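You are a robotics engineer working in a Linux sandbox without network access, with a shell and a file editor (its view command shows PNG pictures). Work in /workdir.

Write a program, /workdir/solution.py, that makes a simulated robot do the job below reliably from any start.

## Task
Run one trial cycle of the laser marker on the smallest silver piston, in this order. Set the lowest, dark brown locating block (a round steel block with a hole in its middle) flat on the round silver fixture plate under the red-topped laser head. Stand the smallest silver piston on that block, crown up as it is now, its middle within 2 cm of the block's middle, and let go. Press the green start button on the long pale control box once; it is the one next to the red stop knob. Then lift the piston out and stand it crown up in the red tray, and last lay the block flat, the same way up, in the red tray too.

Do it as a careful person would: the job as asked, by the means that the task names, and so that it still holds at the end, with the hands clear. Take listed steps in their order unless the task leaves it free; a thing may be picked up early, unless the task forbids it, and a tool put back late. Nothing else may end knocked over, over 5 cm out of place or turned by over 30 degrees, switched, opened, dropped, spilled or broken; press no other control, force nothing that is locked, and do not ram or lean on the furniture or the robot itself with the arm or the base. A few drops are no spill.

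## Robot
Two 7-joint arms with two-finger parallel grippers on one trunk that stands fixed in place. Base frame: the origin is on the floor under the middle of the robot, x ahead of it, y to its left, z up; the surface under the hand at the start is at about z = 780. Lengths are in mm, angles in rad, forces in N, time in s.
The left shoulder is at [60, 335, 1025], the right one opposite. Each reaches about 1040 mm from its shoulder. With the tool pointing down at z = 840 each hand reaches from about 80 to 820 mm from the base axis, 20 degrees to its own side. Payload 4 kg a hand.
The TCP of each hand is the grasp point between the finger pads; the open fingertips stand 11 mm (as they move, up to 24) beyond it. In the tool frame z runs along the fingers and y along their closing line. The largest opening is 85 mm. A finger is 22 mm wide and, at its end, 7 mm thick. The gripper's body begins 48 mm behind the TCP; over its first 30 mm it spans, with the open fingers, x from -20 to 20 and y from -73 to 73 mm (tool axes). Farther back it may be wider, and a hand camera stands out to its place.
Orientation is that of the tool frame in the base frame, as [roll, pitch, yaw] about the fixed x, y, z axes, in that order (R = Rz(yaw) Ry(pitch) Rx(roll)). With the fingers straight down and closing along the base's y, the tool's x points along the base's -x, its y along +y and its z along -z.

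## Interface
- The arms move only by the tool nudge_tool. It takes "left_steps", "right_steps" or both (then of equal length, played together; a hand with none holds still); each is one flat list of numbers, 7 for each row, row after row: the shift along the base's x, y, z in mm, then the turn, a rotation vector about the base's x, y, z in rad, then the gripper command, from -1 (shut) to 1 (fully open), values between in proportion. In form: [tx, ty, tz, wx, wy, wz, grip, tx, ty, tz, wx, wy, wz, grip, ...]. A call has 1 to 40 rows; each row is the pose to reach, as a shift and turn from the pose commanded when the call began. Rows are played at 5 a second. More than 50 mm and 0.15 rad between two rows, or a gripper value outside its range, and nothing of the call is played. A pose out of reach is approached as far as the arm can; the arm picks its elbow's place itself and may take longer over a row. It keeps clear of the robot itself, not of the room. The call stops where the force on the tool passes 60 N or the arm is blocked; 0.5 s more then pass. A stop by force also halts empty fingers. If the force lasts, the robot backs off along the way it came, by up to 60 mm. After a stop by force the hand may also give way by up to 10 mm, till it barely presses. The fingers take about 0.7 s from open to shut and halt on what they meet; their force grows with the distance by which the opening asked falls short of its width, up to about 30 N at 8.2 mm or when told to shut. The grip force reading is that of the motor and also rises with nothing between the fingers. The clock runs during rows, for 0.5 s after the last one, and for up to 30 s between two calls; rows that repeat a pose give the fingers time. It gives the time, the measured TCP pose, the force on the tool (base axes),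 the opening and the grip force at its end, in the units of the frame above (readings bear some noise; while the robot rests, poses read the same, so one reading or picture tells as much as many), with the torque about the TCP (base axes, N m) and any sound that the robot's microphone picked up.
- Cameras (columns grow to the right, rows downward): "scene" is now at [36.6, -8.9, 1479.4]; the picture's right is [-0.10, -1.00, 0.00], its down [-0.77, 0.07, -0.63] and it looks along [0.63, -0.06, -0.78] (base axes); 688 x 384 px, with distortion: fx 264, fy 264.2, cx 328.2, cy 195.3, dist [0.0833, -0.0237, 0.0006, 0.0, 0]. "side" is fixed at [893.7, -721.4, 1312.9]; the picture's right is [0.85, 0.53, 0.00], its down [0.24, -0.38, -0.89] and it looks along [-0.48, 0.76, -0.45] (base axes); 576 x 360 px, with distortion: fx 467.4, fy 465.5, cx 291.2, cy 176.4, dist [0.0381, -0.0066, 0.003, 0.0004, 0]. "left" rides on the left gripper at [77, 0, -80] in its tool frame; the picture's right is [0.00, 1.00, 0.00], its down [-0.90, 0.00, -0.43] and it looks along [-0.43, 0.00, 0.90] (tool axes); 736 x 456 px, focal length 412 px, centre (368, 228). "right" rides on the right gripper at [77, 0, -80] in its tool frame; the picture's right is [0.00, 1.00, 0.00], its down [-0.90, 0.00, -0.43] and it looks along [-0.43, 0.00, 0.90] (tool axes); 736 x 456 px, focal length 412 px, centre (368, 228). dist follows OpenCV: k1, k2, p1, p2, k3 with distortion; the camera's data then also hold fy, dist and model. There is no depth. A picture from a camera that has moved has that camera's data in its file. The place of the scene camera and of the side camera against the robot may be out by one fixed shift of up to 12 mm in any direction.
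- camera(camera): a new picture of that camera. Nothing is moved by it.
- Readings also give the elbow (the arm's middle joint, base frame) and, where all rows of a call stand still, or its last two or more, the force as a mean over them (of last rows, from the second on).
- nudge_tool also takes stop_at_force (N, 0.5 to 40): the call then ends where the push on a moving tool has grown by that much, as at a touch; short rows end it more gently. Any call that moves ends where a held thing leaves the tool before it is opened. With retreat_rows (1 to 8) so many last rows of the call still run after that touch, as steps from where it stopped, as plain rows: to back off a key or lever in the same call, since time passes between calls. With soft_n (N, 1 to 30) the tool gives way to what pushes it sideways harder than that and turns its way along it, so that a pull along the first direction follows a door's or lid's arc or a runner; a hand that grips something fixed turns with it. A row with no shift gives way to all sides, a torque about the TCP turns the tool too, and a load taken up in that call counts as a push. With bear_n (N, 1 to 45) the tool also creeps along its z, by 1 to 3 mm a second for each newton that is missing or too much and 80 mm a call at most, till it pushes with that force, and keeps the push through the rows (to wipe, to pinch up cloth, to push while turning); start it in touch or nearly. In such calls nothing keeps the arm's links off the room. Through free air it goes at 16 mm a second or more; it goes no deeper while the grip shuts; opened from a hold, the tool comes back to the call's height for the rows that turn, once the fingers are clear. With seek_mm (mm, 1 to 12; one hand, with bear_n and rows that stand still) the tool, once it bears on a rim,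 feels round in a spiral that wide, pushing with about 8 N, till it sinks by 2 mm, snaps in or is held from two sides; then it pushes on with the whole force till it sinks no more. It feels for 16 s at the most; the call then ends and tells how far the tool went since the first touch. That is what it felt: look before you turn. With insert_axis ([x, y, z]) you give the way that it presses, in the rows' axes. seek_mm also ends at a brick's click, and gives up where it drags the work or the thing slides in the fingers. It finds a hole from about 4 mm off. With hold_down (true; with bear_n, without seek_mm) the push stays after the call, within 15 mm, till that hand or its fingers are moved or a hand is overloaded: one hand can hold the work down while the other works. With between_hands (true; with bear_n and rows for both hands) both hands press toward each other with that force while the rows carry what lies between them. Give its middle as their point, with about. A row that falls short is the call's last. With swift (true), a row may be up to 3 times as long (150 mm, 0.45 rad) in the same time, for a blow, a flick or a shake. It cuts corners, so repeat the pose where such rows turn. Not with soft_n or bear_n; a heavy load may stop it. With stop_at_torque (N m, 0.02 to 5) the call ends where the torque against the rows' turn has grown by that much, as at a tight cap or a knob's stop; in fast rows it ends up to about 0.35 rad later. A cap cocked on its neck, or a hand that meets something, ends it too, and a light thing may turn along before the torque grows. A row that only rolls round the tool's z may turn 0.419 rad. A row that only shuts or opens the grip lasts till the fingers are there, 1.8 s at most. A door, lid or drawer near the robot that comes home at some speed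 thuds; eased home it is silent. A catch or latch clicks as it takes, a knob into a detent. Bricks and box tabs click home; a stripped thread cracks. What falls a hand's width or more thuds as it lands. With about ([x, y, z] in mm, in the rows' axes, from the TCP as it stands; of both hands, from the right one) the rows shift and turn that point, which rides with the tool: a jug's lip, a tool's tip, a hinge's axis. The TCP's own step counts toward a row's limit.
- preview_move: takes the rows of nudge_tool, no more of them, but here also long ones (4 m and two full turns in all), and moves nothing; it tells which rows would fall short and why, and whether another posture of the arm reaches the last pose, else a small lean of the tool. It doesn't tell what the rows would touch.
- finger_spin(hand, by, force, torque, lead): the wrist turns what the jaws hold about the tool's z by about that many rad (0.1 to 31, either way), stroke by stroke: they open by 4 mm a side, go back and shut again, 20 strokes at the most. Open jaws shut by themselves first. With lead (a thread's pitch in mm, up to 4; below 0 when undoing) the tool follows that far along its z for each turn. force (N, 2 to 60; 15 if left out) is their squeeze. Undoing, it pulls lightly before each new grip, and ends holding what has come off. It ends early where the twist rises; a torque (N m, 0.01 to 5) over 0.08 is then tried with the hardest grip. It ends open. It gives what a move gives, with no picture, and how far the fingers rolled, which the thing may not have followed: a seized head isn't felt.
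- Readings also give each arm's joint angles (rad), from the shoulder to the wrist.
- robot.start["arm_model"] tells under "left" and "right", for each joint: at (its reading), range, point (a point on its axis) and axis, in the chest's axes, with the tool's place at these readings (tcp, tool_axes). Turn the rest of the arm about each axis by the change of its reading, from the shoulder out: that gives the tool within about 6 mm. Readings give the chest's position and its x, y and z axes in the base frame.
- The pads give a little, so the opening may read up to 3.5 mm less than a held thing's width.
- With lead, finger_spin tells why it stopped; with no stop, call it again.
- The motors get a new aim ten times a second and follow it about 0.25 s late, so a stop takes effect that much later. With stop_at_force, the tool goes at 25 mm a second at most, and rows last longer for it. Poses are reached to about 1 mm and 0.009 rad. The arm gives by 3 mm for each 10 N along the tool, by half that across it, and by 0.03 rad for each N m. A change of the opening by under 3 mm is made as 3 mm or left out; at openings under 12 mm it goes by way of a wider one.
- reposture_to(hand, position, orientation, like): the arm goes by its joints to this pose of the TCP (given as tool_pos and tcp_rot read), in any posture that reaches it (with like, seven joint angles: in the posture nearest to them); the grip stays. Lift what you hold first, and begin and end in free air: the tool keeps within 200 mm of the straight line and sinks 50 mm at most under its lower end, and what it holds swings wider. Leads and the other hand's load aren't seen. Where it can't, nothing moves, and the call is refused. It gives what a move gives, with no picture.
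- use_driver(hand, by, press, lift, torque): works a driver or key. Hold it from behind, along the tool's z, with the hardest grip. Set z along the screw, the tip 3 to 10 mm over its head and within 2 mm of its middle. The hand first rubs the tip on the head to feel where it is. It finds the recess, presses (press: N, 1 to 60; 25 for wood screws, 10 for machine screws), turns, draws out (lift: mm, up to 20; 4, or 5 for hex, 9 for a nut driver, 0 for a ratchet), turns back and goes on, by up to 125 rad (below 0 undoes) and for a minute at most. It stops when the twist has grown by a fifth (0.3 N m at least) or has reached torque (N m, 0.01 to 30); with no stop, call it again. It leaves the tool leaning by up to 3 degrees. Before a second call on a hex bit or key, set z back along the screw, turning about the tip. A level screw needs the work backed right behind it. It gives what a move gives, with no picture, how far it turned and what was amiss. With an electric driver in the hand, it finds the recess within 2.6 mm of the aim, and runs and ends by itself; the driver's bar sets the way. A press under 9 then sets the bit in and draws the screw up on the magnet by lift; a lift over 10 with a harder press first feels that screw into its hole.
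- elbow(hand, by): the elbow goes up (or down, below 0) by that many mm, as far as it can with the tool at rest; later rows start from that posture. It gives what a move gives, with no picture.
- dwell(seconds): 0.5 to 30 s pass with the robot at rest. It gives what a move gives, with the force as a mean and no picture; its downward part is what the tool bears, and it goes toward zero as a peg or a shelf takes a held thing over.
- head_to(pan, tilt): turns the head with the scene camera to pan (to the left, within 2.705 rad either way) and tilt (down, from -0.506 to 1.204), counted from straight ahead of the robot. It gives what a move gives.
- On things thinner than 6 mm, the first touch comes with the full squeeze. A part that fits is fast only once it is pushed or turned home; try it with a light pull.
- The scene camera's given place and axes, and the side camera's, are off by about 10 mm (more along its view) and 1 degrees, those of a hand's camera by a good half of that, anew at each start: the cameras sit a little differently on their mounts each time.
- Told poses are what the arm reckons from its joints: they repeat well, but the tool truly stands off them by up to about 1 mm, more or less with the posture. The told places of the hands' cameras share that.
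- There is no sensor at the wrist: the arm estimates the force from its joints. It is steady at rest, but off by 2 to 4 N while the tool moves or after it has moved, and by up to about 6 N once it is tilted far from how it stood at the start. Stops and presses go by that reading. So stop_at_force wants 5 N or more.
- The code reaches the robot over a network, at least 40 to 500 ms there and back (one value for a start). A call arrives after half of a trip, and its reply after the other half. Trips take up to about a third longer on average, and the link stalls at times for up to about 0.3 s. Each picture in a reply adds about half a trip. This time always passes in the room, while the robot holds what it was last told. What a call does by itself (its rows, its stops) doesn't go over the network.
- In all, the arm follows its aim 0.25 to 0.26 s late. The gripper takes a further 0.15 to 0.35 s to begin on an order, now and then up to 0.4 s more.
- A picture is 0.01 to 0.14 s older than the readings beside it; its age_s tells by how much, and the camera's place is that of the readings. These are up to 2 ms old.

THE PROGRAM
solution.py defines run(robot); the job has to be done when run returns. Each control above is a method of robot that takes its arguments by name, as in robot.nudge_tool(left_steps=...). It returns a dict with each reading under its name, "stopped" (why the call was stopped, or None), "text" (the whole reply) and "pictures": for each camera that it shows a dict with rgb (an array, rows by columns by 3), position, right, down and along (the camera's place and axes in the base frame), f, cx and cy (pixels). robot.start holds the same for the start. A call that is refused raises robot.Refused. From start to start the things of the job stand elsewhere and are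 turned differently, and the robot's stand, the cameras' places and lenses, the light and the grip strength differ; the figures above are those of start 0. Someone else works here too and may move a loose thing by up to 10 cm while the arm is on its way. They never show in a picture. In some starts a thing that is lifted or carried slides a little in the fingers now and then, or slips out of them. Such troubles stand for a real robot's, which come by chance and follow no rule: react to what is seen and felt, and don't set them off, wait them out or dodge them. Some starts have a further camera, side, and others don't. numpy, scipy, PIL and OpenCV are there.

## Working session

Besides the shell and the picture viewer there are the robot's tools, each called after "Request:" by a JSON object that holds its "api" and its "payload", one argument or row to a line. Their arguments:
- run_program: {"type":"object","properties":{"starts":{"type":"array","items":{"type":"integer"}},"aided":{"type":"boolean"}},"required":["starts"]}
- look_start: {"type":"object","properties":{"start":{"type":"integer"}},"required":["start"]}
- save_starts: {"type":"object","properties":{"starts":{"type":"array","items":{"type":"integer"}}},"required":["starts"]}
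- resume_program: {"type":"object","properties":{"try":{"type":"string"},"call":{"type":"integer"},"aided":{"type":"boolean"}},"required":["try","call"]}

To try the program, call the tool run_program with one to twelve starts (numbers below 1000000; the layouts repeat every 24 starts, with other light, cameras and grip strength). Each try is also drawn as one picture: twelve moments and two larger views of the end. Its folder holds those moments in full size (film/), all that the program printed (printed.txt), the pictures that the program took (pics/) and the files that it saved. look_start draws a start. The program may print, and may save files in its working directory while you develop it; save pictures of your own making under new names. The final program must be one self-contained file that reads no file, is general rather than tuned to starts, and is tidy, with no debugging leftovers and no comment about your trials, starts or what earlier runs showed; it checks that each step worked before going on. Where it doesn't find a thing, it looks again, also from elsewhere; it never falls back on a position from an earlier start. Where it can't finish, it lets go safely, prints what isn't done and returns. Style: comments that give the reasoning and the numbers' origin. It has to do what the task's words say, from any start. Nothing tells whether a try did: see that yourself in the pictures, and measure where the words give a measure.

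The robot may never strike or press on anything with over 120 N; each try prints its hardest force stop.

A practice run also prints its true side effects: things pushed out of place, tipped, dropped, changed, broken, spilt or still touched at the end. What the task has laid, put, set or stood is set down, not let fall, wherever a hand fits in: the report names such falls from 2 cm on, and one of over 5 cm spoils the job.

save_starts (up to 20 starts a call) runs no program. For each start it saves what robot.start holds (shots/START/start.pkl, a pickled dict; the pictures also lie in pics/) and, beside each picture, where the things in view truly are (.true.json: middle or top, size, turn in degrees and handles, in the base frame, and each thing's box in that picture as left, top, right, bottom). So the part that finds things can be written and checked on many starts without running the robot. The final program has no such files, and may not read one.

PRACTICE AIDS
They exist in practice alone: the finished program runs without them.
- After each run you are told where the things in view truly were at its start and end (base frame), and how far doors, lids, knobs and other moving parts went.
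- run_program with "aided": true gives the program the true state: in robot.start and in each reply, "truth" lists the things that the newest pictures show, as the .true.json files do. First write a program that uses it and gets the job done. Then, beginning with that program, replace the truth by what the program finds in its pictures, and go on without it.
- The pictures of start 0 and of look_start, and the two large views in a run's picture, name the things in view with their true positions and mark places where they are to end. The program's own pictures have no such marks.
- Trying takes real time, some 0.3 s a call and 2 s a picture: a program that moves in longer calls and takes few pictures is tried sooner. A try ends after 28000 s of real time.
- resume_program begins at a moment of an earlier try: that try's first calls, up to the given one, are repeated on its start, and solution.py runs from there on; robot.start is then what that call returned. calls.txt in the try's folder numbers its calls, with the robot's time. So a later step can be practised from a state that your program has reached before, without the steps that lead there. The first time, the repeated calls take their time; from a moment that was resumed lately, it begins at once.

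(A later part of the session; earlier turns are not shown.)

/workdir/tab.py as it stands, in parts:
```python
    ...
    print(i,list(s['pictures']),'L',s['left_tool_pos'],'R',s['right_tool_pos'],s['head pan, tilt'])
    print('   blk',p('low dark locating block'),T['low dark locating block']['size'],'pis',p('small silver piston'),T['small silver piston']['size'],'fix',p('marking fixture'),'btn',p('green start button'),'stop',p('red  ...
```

View /workdir/pics/m_scene0.png

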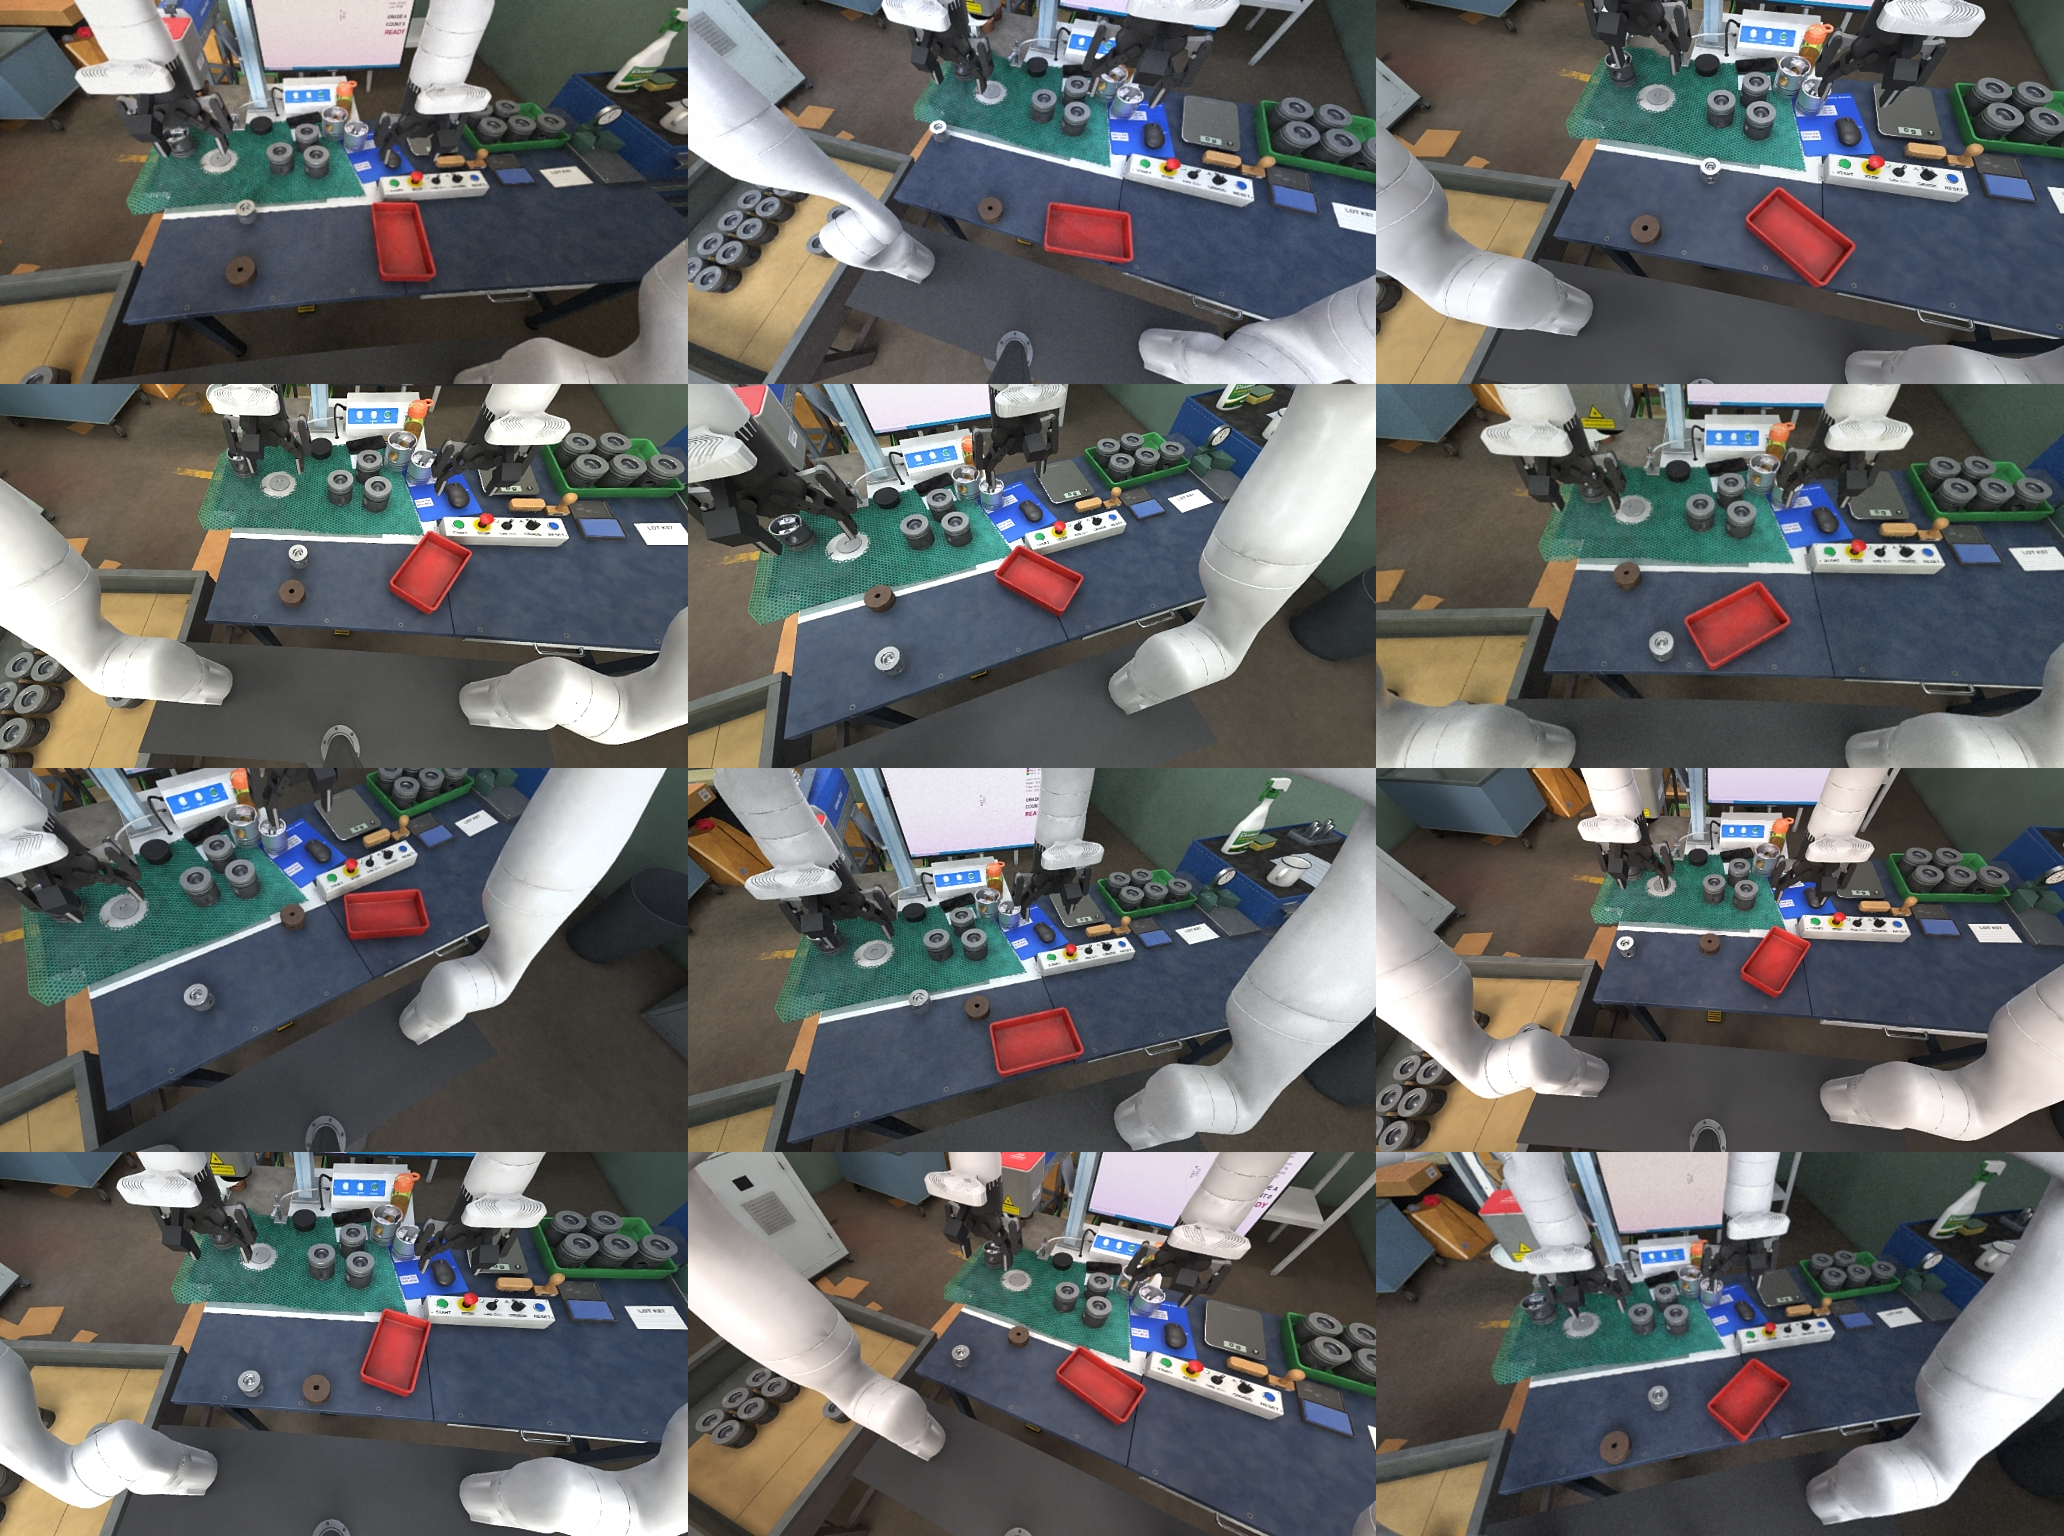

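```bash
cd /workdir; python3 - <<'E'
import cv2, numpy as np
for cam,sz in (('side',(576,360)),('left',(640,396)),('right',(640,396))):
  for k in range(2):
    ims=[cv2.imread(f'/workdir/shots/{i}/pics/000_{cam}.png') for i in range(k*12,k*12+12)]
    ims=[cv2.resize(i,sz) for i in ims]
    cv2.imwrite(f'/workdir/pics/m_{cam}{k}.png',np.vstack([np.hstack(ims[r*3:r*3+3]) for r in range(4)]))
import pickle
for i in range(24):
    s=pickle.load(open(f'shots/{i}/start.pkl','rb'))
    print(i,[(c,p['rgb'].shape[:2],p['f'],np.round(p['position']).tolist()) for c,p in s['pictures'].items() if c in('scene','side')], s['pictures']['left']['f'], s['pictures']['left']['rgb'].shape, s['pictures']['left'].get('dist'), s['chest position'])
E
```

```text
0 [('scene', (384, 688), 264.0, [37.0, -9.0, 1479.0]), ('side', (360, 576), 467.4, [894.0, -721.0, 1313.0])] 412.5 (456, 736, 3) None [0.0, 0.0, 1024.8]
1 [('scene', (384, 688), 242.6, [15.0, 22.0, 1461.0]), ('side', (360, 576), 413.1, [623.0, 956.0, 1208.0])] 412.5 (456, 736, 3) None [-0.0, -0.1, 1024.8]
2 [('scene', (384, 688), 280.5, [21.0, 14.0, 1464.0]), ('side', (360, 576), 401.2, [484.0, 901.0, 1278.0])] 412.5 (456, 736, 3) None [-0.1, 0.1, 1024.7]
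3 [('scene', (384, 688), 260.4, [20.0, 6.0, 1462.0]), ('side', (360, 576), 387.6, [537.0, 831.0, 1274.0])] 412.5 (456, 736, 3) None [-0.0, -0.1, 1025.0]
4 [('scene', (384, 688), 269.8, [24.0, -27.0, 1470.0]), ('side', (360, 576), 487.9, [785.0, -797.0, 1163.0])] 412.5 (456, 736, 3) None [-0.0, 0.0, 1024.8]
5 [('scene', (384, 688), 290.0, [28.0, -1.0, 1469.0]), ('side', (360, 576), 488.5, [27.0, 751.0, 1239.0])] 412.5 (456, 736, 3) None [0.2, -0.0, 1024.8]
6 [('scene', (384, 688), 276.1, [10.0, -33.0, 1461.0]), ('side', (360, 576), 488.0, [453.0, 810.0, 1132.0])] 412.5 (456, 736, 3) None [0.0, -0.1, 1024.7]
7 [('scene', (384, 688), 255.7, [34.0, -22.0, 1479.0]), ('side', (360, 576), 411.4, [610.0, 895.0, 1211.0])] 412.5 (456, 736, 3) None [-0.0, 0.1, 1024.8]
8 [('scene', (384, 688), 233.4, [25.0, 6.0, 1467.0]), ('side', (360, 576), 488.5, [-2.0, -1080.0, 1162.0])] 412.5 (456, 736, 3) None [-0.1, 0.0, 1024.9]
9 [('scene', (384, 688), 271.9, [20.0, 6.0, 1462.0]), ('side', (360, 576), 488.5, [954.0, -601.0, 1356.0])] 412.5 (456, 736, 3) None [-0.0, 0.1, 1024.7]
10 [('scene', (384, 688), 243.4, [23.0, 34.0, 1472.0]), ('side', (360, 576), 407.0, [642.0, 910.0, 1147.0])] 412.5 (456, 736, 3) None [-0.1, 0.0, 1024.8]
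11 [('scene', (384, 688), 246.5, [33.0, -16.0, 1477.0]), ('side', (360, 576), 346.6, [712.0, 805.0, 1361.0])] 412.5 (456, 736, 3) None [-0.1, 0.0, 1024.8]
12 [('scene', (384, 688), 301.4, [30.0, -3.0, 1472.0]), ('side', (360, 576), 488.5, [1062.0, -536.0, 1329.0])] 412.5 (456, 736, 3) None [0.1, 0.0, 1024.8]
13 [('scene', (384, 688), 241.1, [21.0, -27.0, 1467.0]), ('side', (360, 576), 474.0, [945.0, -756.0, 1208.0])] 412.5 (456, 736, 3) None [-0.0, 0.0, 1024.9]
14 [('scene', (384, 688), 278.3, [29.0, -5.0, 1470.0]), ('side', (360, 576), 488.5, [1000.0, -674.0, 1354.0])] 412.5 (456, 736, 3) None [-0.0, -0.0, 1025.0]
15 [('scene', (384, 688), 263.6, [23.0, 11.0, 1466.0]), ('side', (360, 576), 442.8, [62.0, -749.0, 1240.0])] 412.5 (456, 736, 3) None [0.1, -0.2, 1024.9]
16 [('scene', (384, 688), 279.1, [19.0, -8.0, 1462.0]), ('side', (360, 576), 488.5, [1120.0, -916.0, 1409.0])] 412.5 (456, 736, 3) None [-0.2, -0.1, 1024.9]
17 [('scene', (384, 688), 265.4, [20.0, -22.0, 1465.0]), ('side', (360, 576), 451.4, [817.0, -753.0, 1323.0])] 412.5 (456, 736, 3) None [-0.0, 0.0, 1024.8]
18 [('scene', (384, 688), 252.6, [32.0, 5.0, 1474.0]), ('side', (360, 576), 436.6, [265.0, -786.0, 1324.0])] 412.5 (456, 736, 3) None [-0.0, 0.1, 1024.9]
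19 [('scene', (384, 688), 293.7, [23.0, -4.0, 1465.0]), ('side', (360, 576), 482.6, [163.0, -842.0, 1129.0])] 412.5 (456, 736, 3) None [0.2, -0.2, 1024.6]
20 [('scene', (384, 688), 300.6, [32.0, 10.0, 1474.0]), ('side', (360, 576), 488.5, [901.0, -999.0, 1445.0])] 412.5 (456, 736, 3) None [-0.0, 0.1, 1024.8]
21 [('scene', (384, 688), 242.3, [14.0, 17.0, 1459.0]), ('side', (360, 576), 446.6, [646.0, -796.0, 1355.0])] 412.5 (456, 736, 3) None [-0.1, 0.1, 1025.0]
22 [('scene', (384, 688), 312.9, [18.0, -24.0, 1464.0]), ('side', (360, 576), 488.5, [448.0, -854.0, 1280.0])] 412.5 (456, 736, 3) None [0.0, -0.0, 1024.7]
23 [('scene', (384, 688), 242.6, [26.0, 4.0, 1468.0]), ('side', (360, 576), 488.5, [58.0, -822.0, 1143.0])] 412.5 (456, 736, 3) None [-0.0, -0.1, 1024.7]
```

View /workdir/pics/m_side0.png

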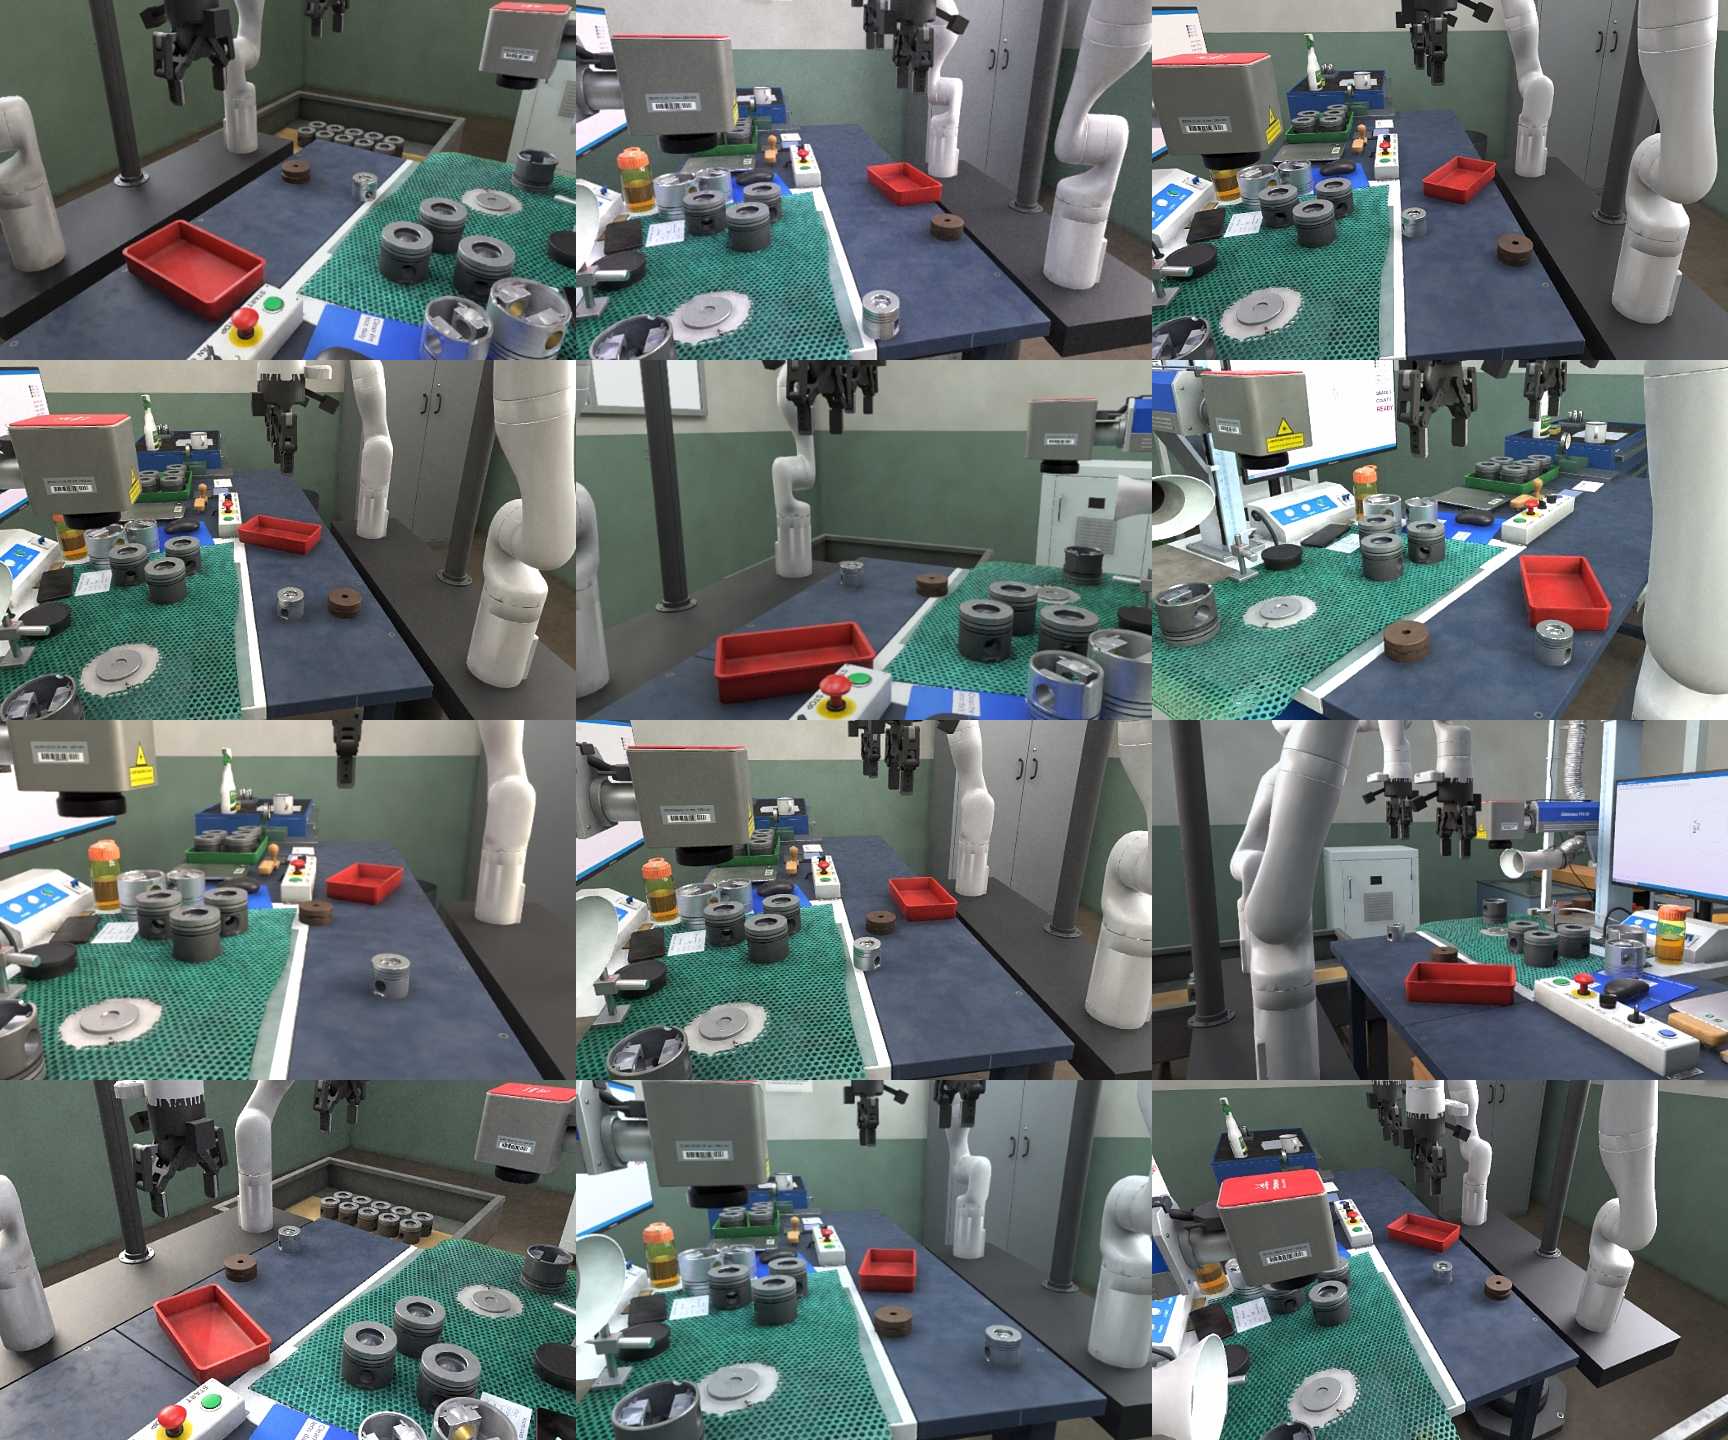

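View /workdir/pics/m_left0.png

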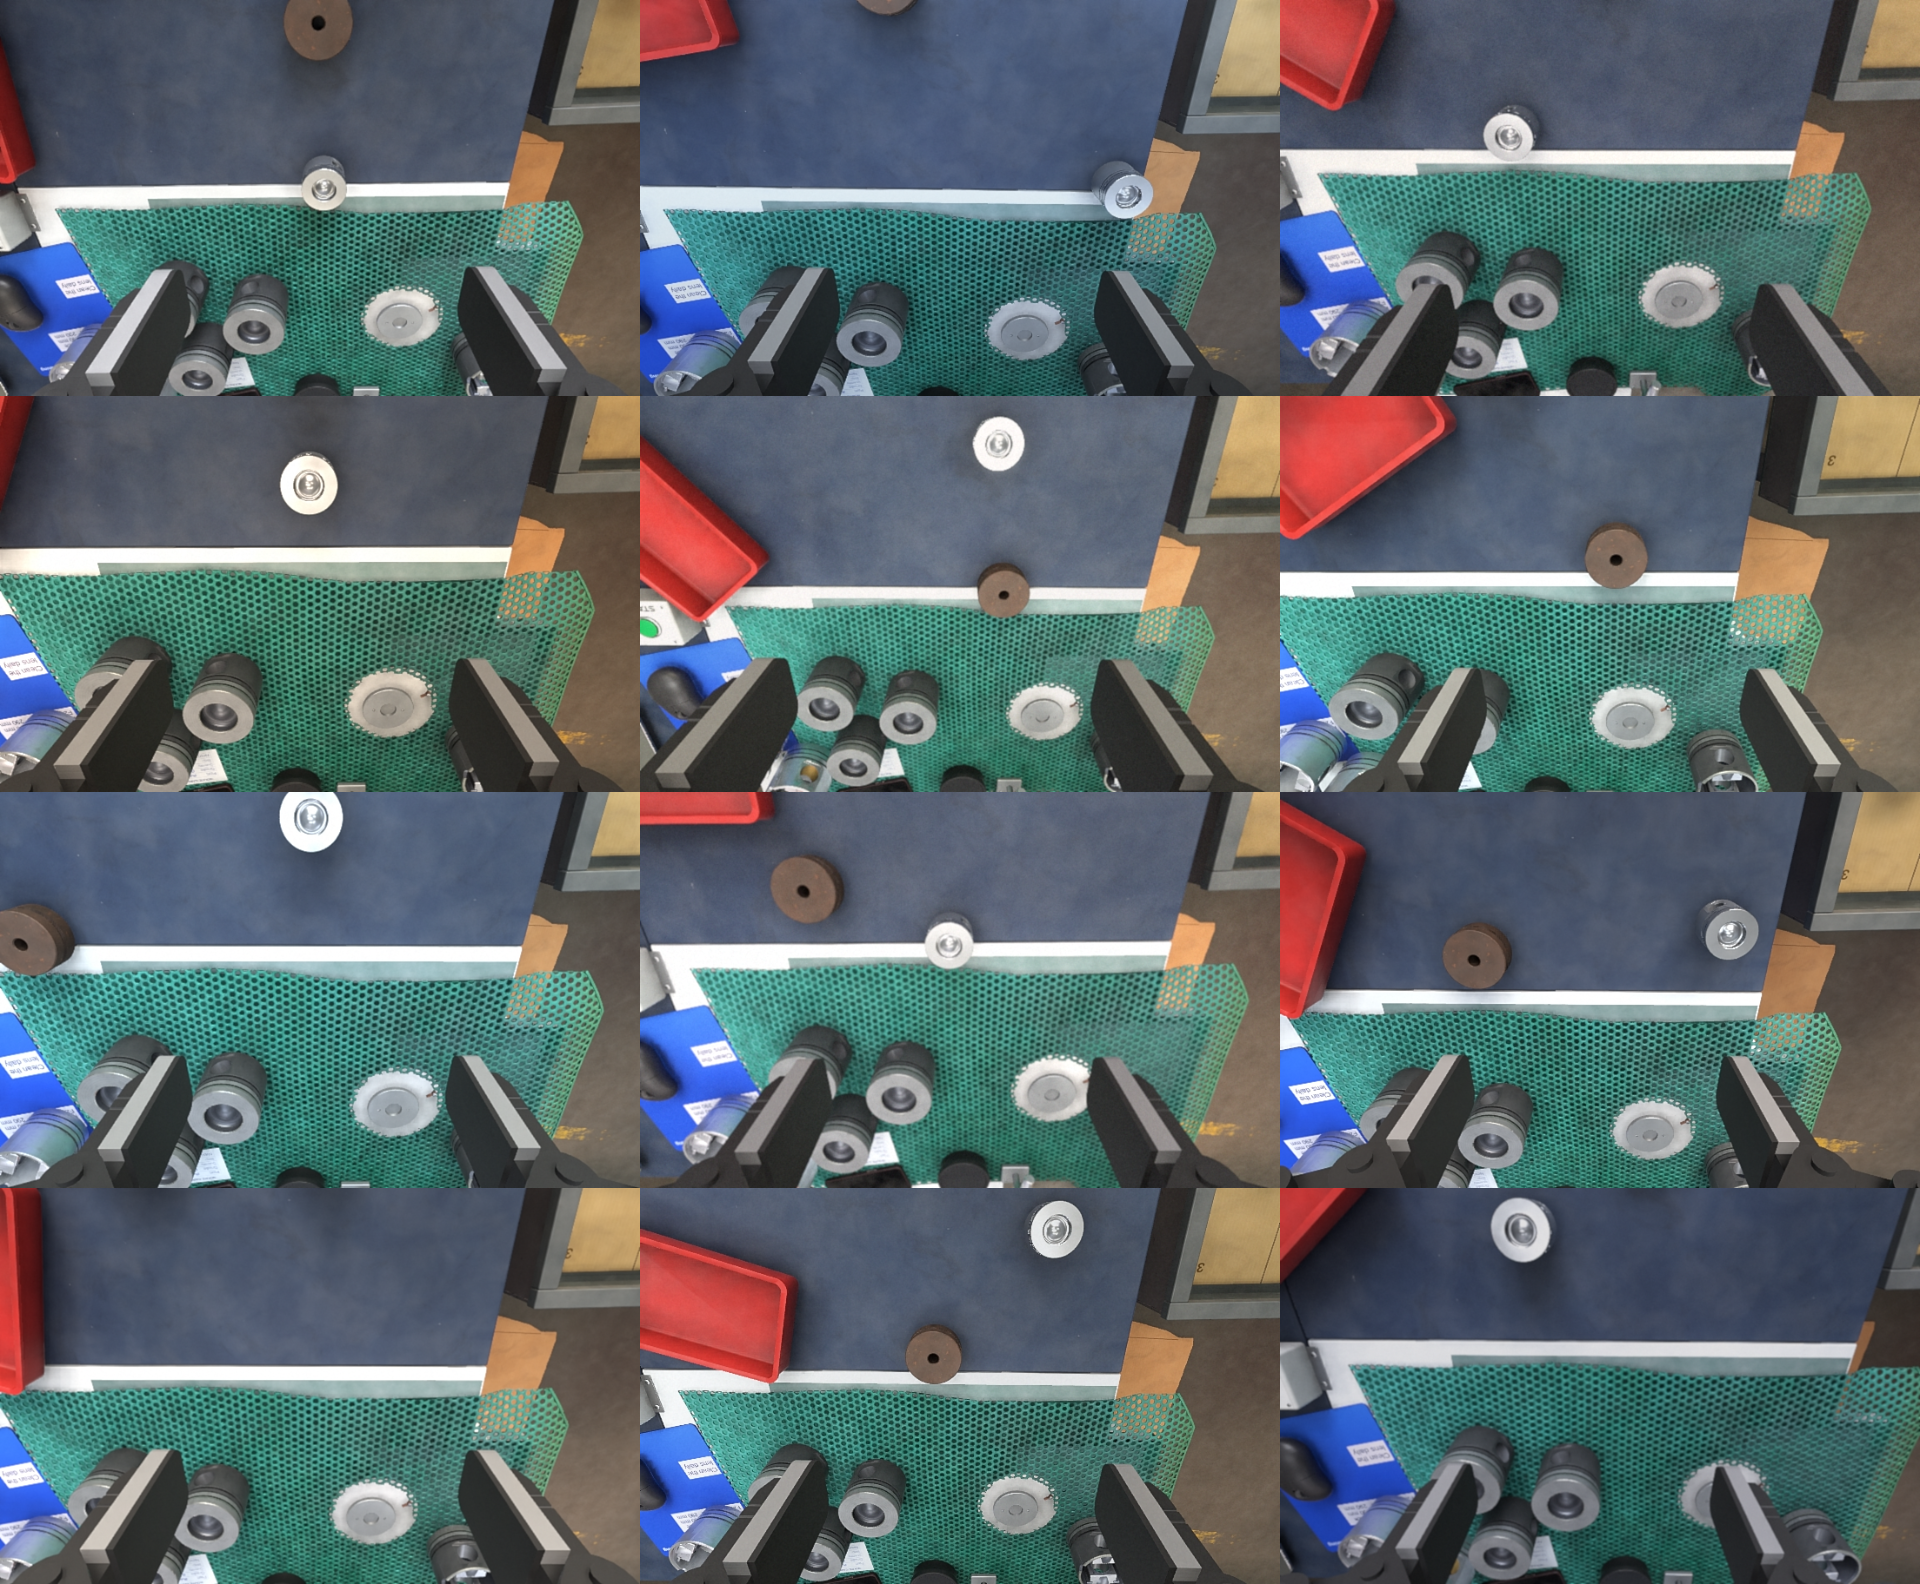

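```bash
cd /workdir; cat > geo.py <<'E'
import pickle, json, glob, cv2, numpy as np
def load(i):
    s=pickle.load(open(f'/workdir/shots/{i}/start.pkl','rb'))
    T={}
    for f in glob.glob(f'/workdir/shots/{i}/pics/*.true.json'):
        for t in json.load(open(f))['things']: T[t['name']]=t
    return s,T
def proj(p,P):
    P=np.atleast_2d(np.asarray(P,float))-np.asarray(p['position'])
    z=P@np.asarray(p['along']); x=P@np.asarray(p['right'])/z; y=P@np.asarray(p['down'])/z
    if p.get('dist') is not None:
        k1,k2,p1,p2,k3=p['dist']; r2=x*x+y*y; g=1+k1*r2+k2*r2*r2+k3*r2**3
        x,y=x*g+2*p1*x*y+p2*(r2+2*x*x), y*g+p1*(r2+2*y*y)+2*p2*x*y
    return np.c_[p['cx']+p['f']*x,p['cy']+p.get('fy',p['f'])*y]
def ray(p,uv):
    K=np.array([[p['f'],0,p['cx']],[0,p.get('fy',p['f']),p['cy']],[0,0,1]])
    d=np.asarray(p.get('dist') if p.get('dist') is not None else np.zeros(5),float)
    x,y=cv2.undistortPoints(np.array([[uv]],float),K,d)[0,0]
    r=np.asarray(p['along'])+x*np.asarray(p['right'])+y*np.asarray(p['down'])
    return r/np.linalg.norm(r)
E
python3 - <<'E'
from geo import *
out=[]
for i in (1,5,4,9):
    s,T=load(i); p=s['pictures']['side']; F=np.array(T['marking fixture']['top'])
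    im=cv2.resize(p['rgb'][...,::-1].copy(),None,fx=1.75,fy=1.75,interpolation=cv2.INTER_CUBIC)
    for z in range(0,451,50):
        u=proj(p,F+[0,0,z])[0]*1.75
        cv2.circle(im,tuple(int(a) for a in u),3,(0,255,255),-1); cv2.putText(im,str(z),(int(u[0])+5,int(u[1])),0,0.45,(0,255,255),1)
    for x in (-150,-100,-50,50):
      for z in (250,400):
        u=proj(p,F+[x,0,z])[0]*1.75
        cv2.circle(im,tuple(int(a) for a in u),3,(255,0,255),-1)
    out.append(im)
cv2.imwrite('pics/a.png',np.vstack([np.hstack(out[:2]),np.hstack(out[2:])]))
E
```

```text
(no output)
```

View /workdir/pics/a.png

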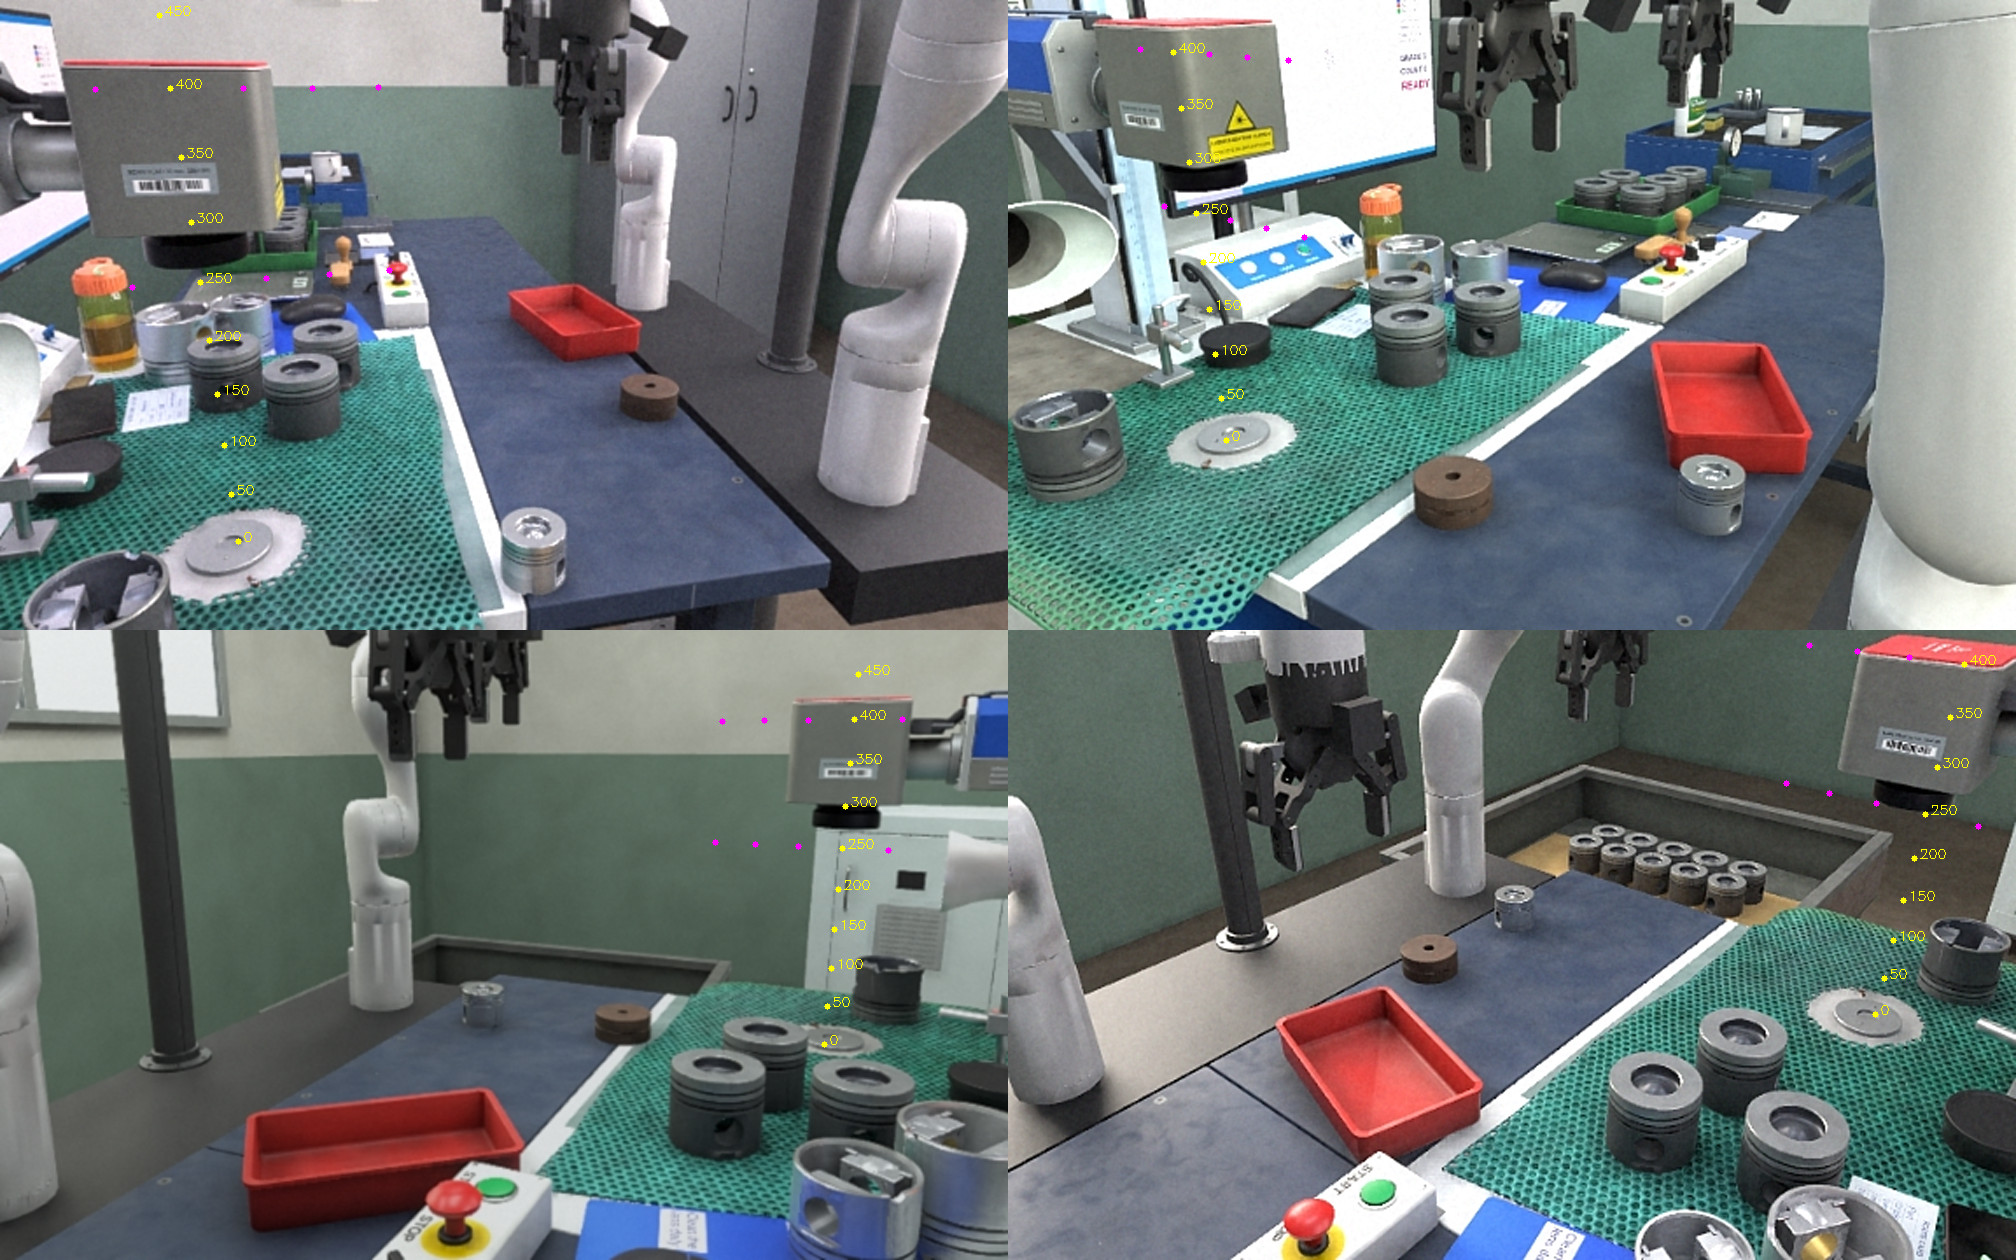

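```bash
cd /workdir; python3 - <<'E'
from geo import *
from scipy.spatial.transform import Rotation as Ro
out=[]
for i,h in ((9,'right'),(8,'right'),(19,'right'),(23,'right'),(18,'right'),(15,'right')):
    s,T=load(i); p=s['pictures']['side']; P=np.array(s[h+'_tool_pos']); R=Ro.from_euler('xyz',s[h+'_tcp_rot']).as_matrix()
    c=proj(p,P+R@[0,0,-90])[0]
    k=4.0
    M=np.array([[k,0,320-k*c[0]],[0,k,320-k*c[1]]])
    im=cv2.warpAffine(p['rgb'][...,::-1].copy(),M,(640,640),flags=cv2.INTER_CUBIC)
    im=(255*(im/255.)**0.6).astype(np.uint8)
    for q in ([0,0,0],[77,0,-80],[0,0,-142],[75,0,-142],[75,0,-175],[-75,0,-80],[0,73,-48],[0,-73,-48]):
        u=M@np.r_[proj(p,P+R@q)[0],1]
        cv2.circle(im,tuple(int(a) for a in u),3,(0,255,255),-1)
    out.append(im)
cv2.imwrite('pics/a.png',np.vstack([np.hstack(out[:3]),np.hstack(out[3:])]))
E
```

```text
(no output)
```

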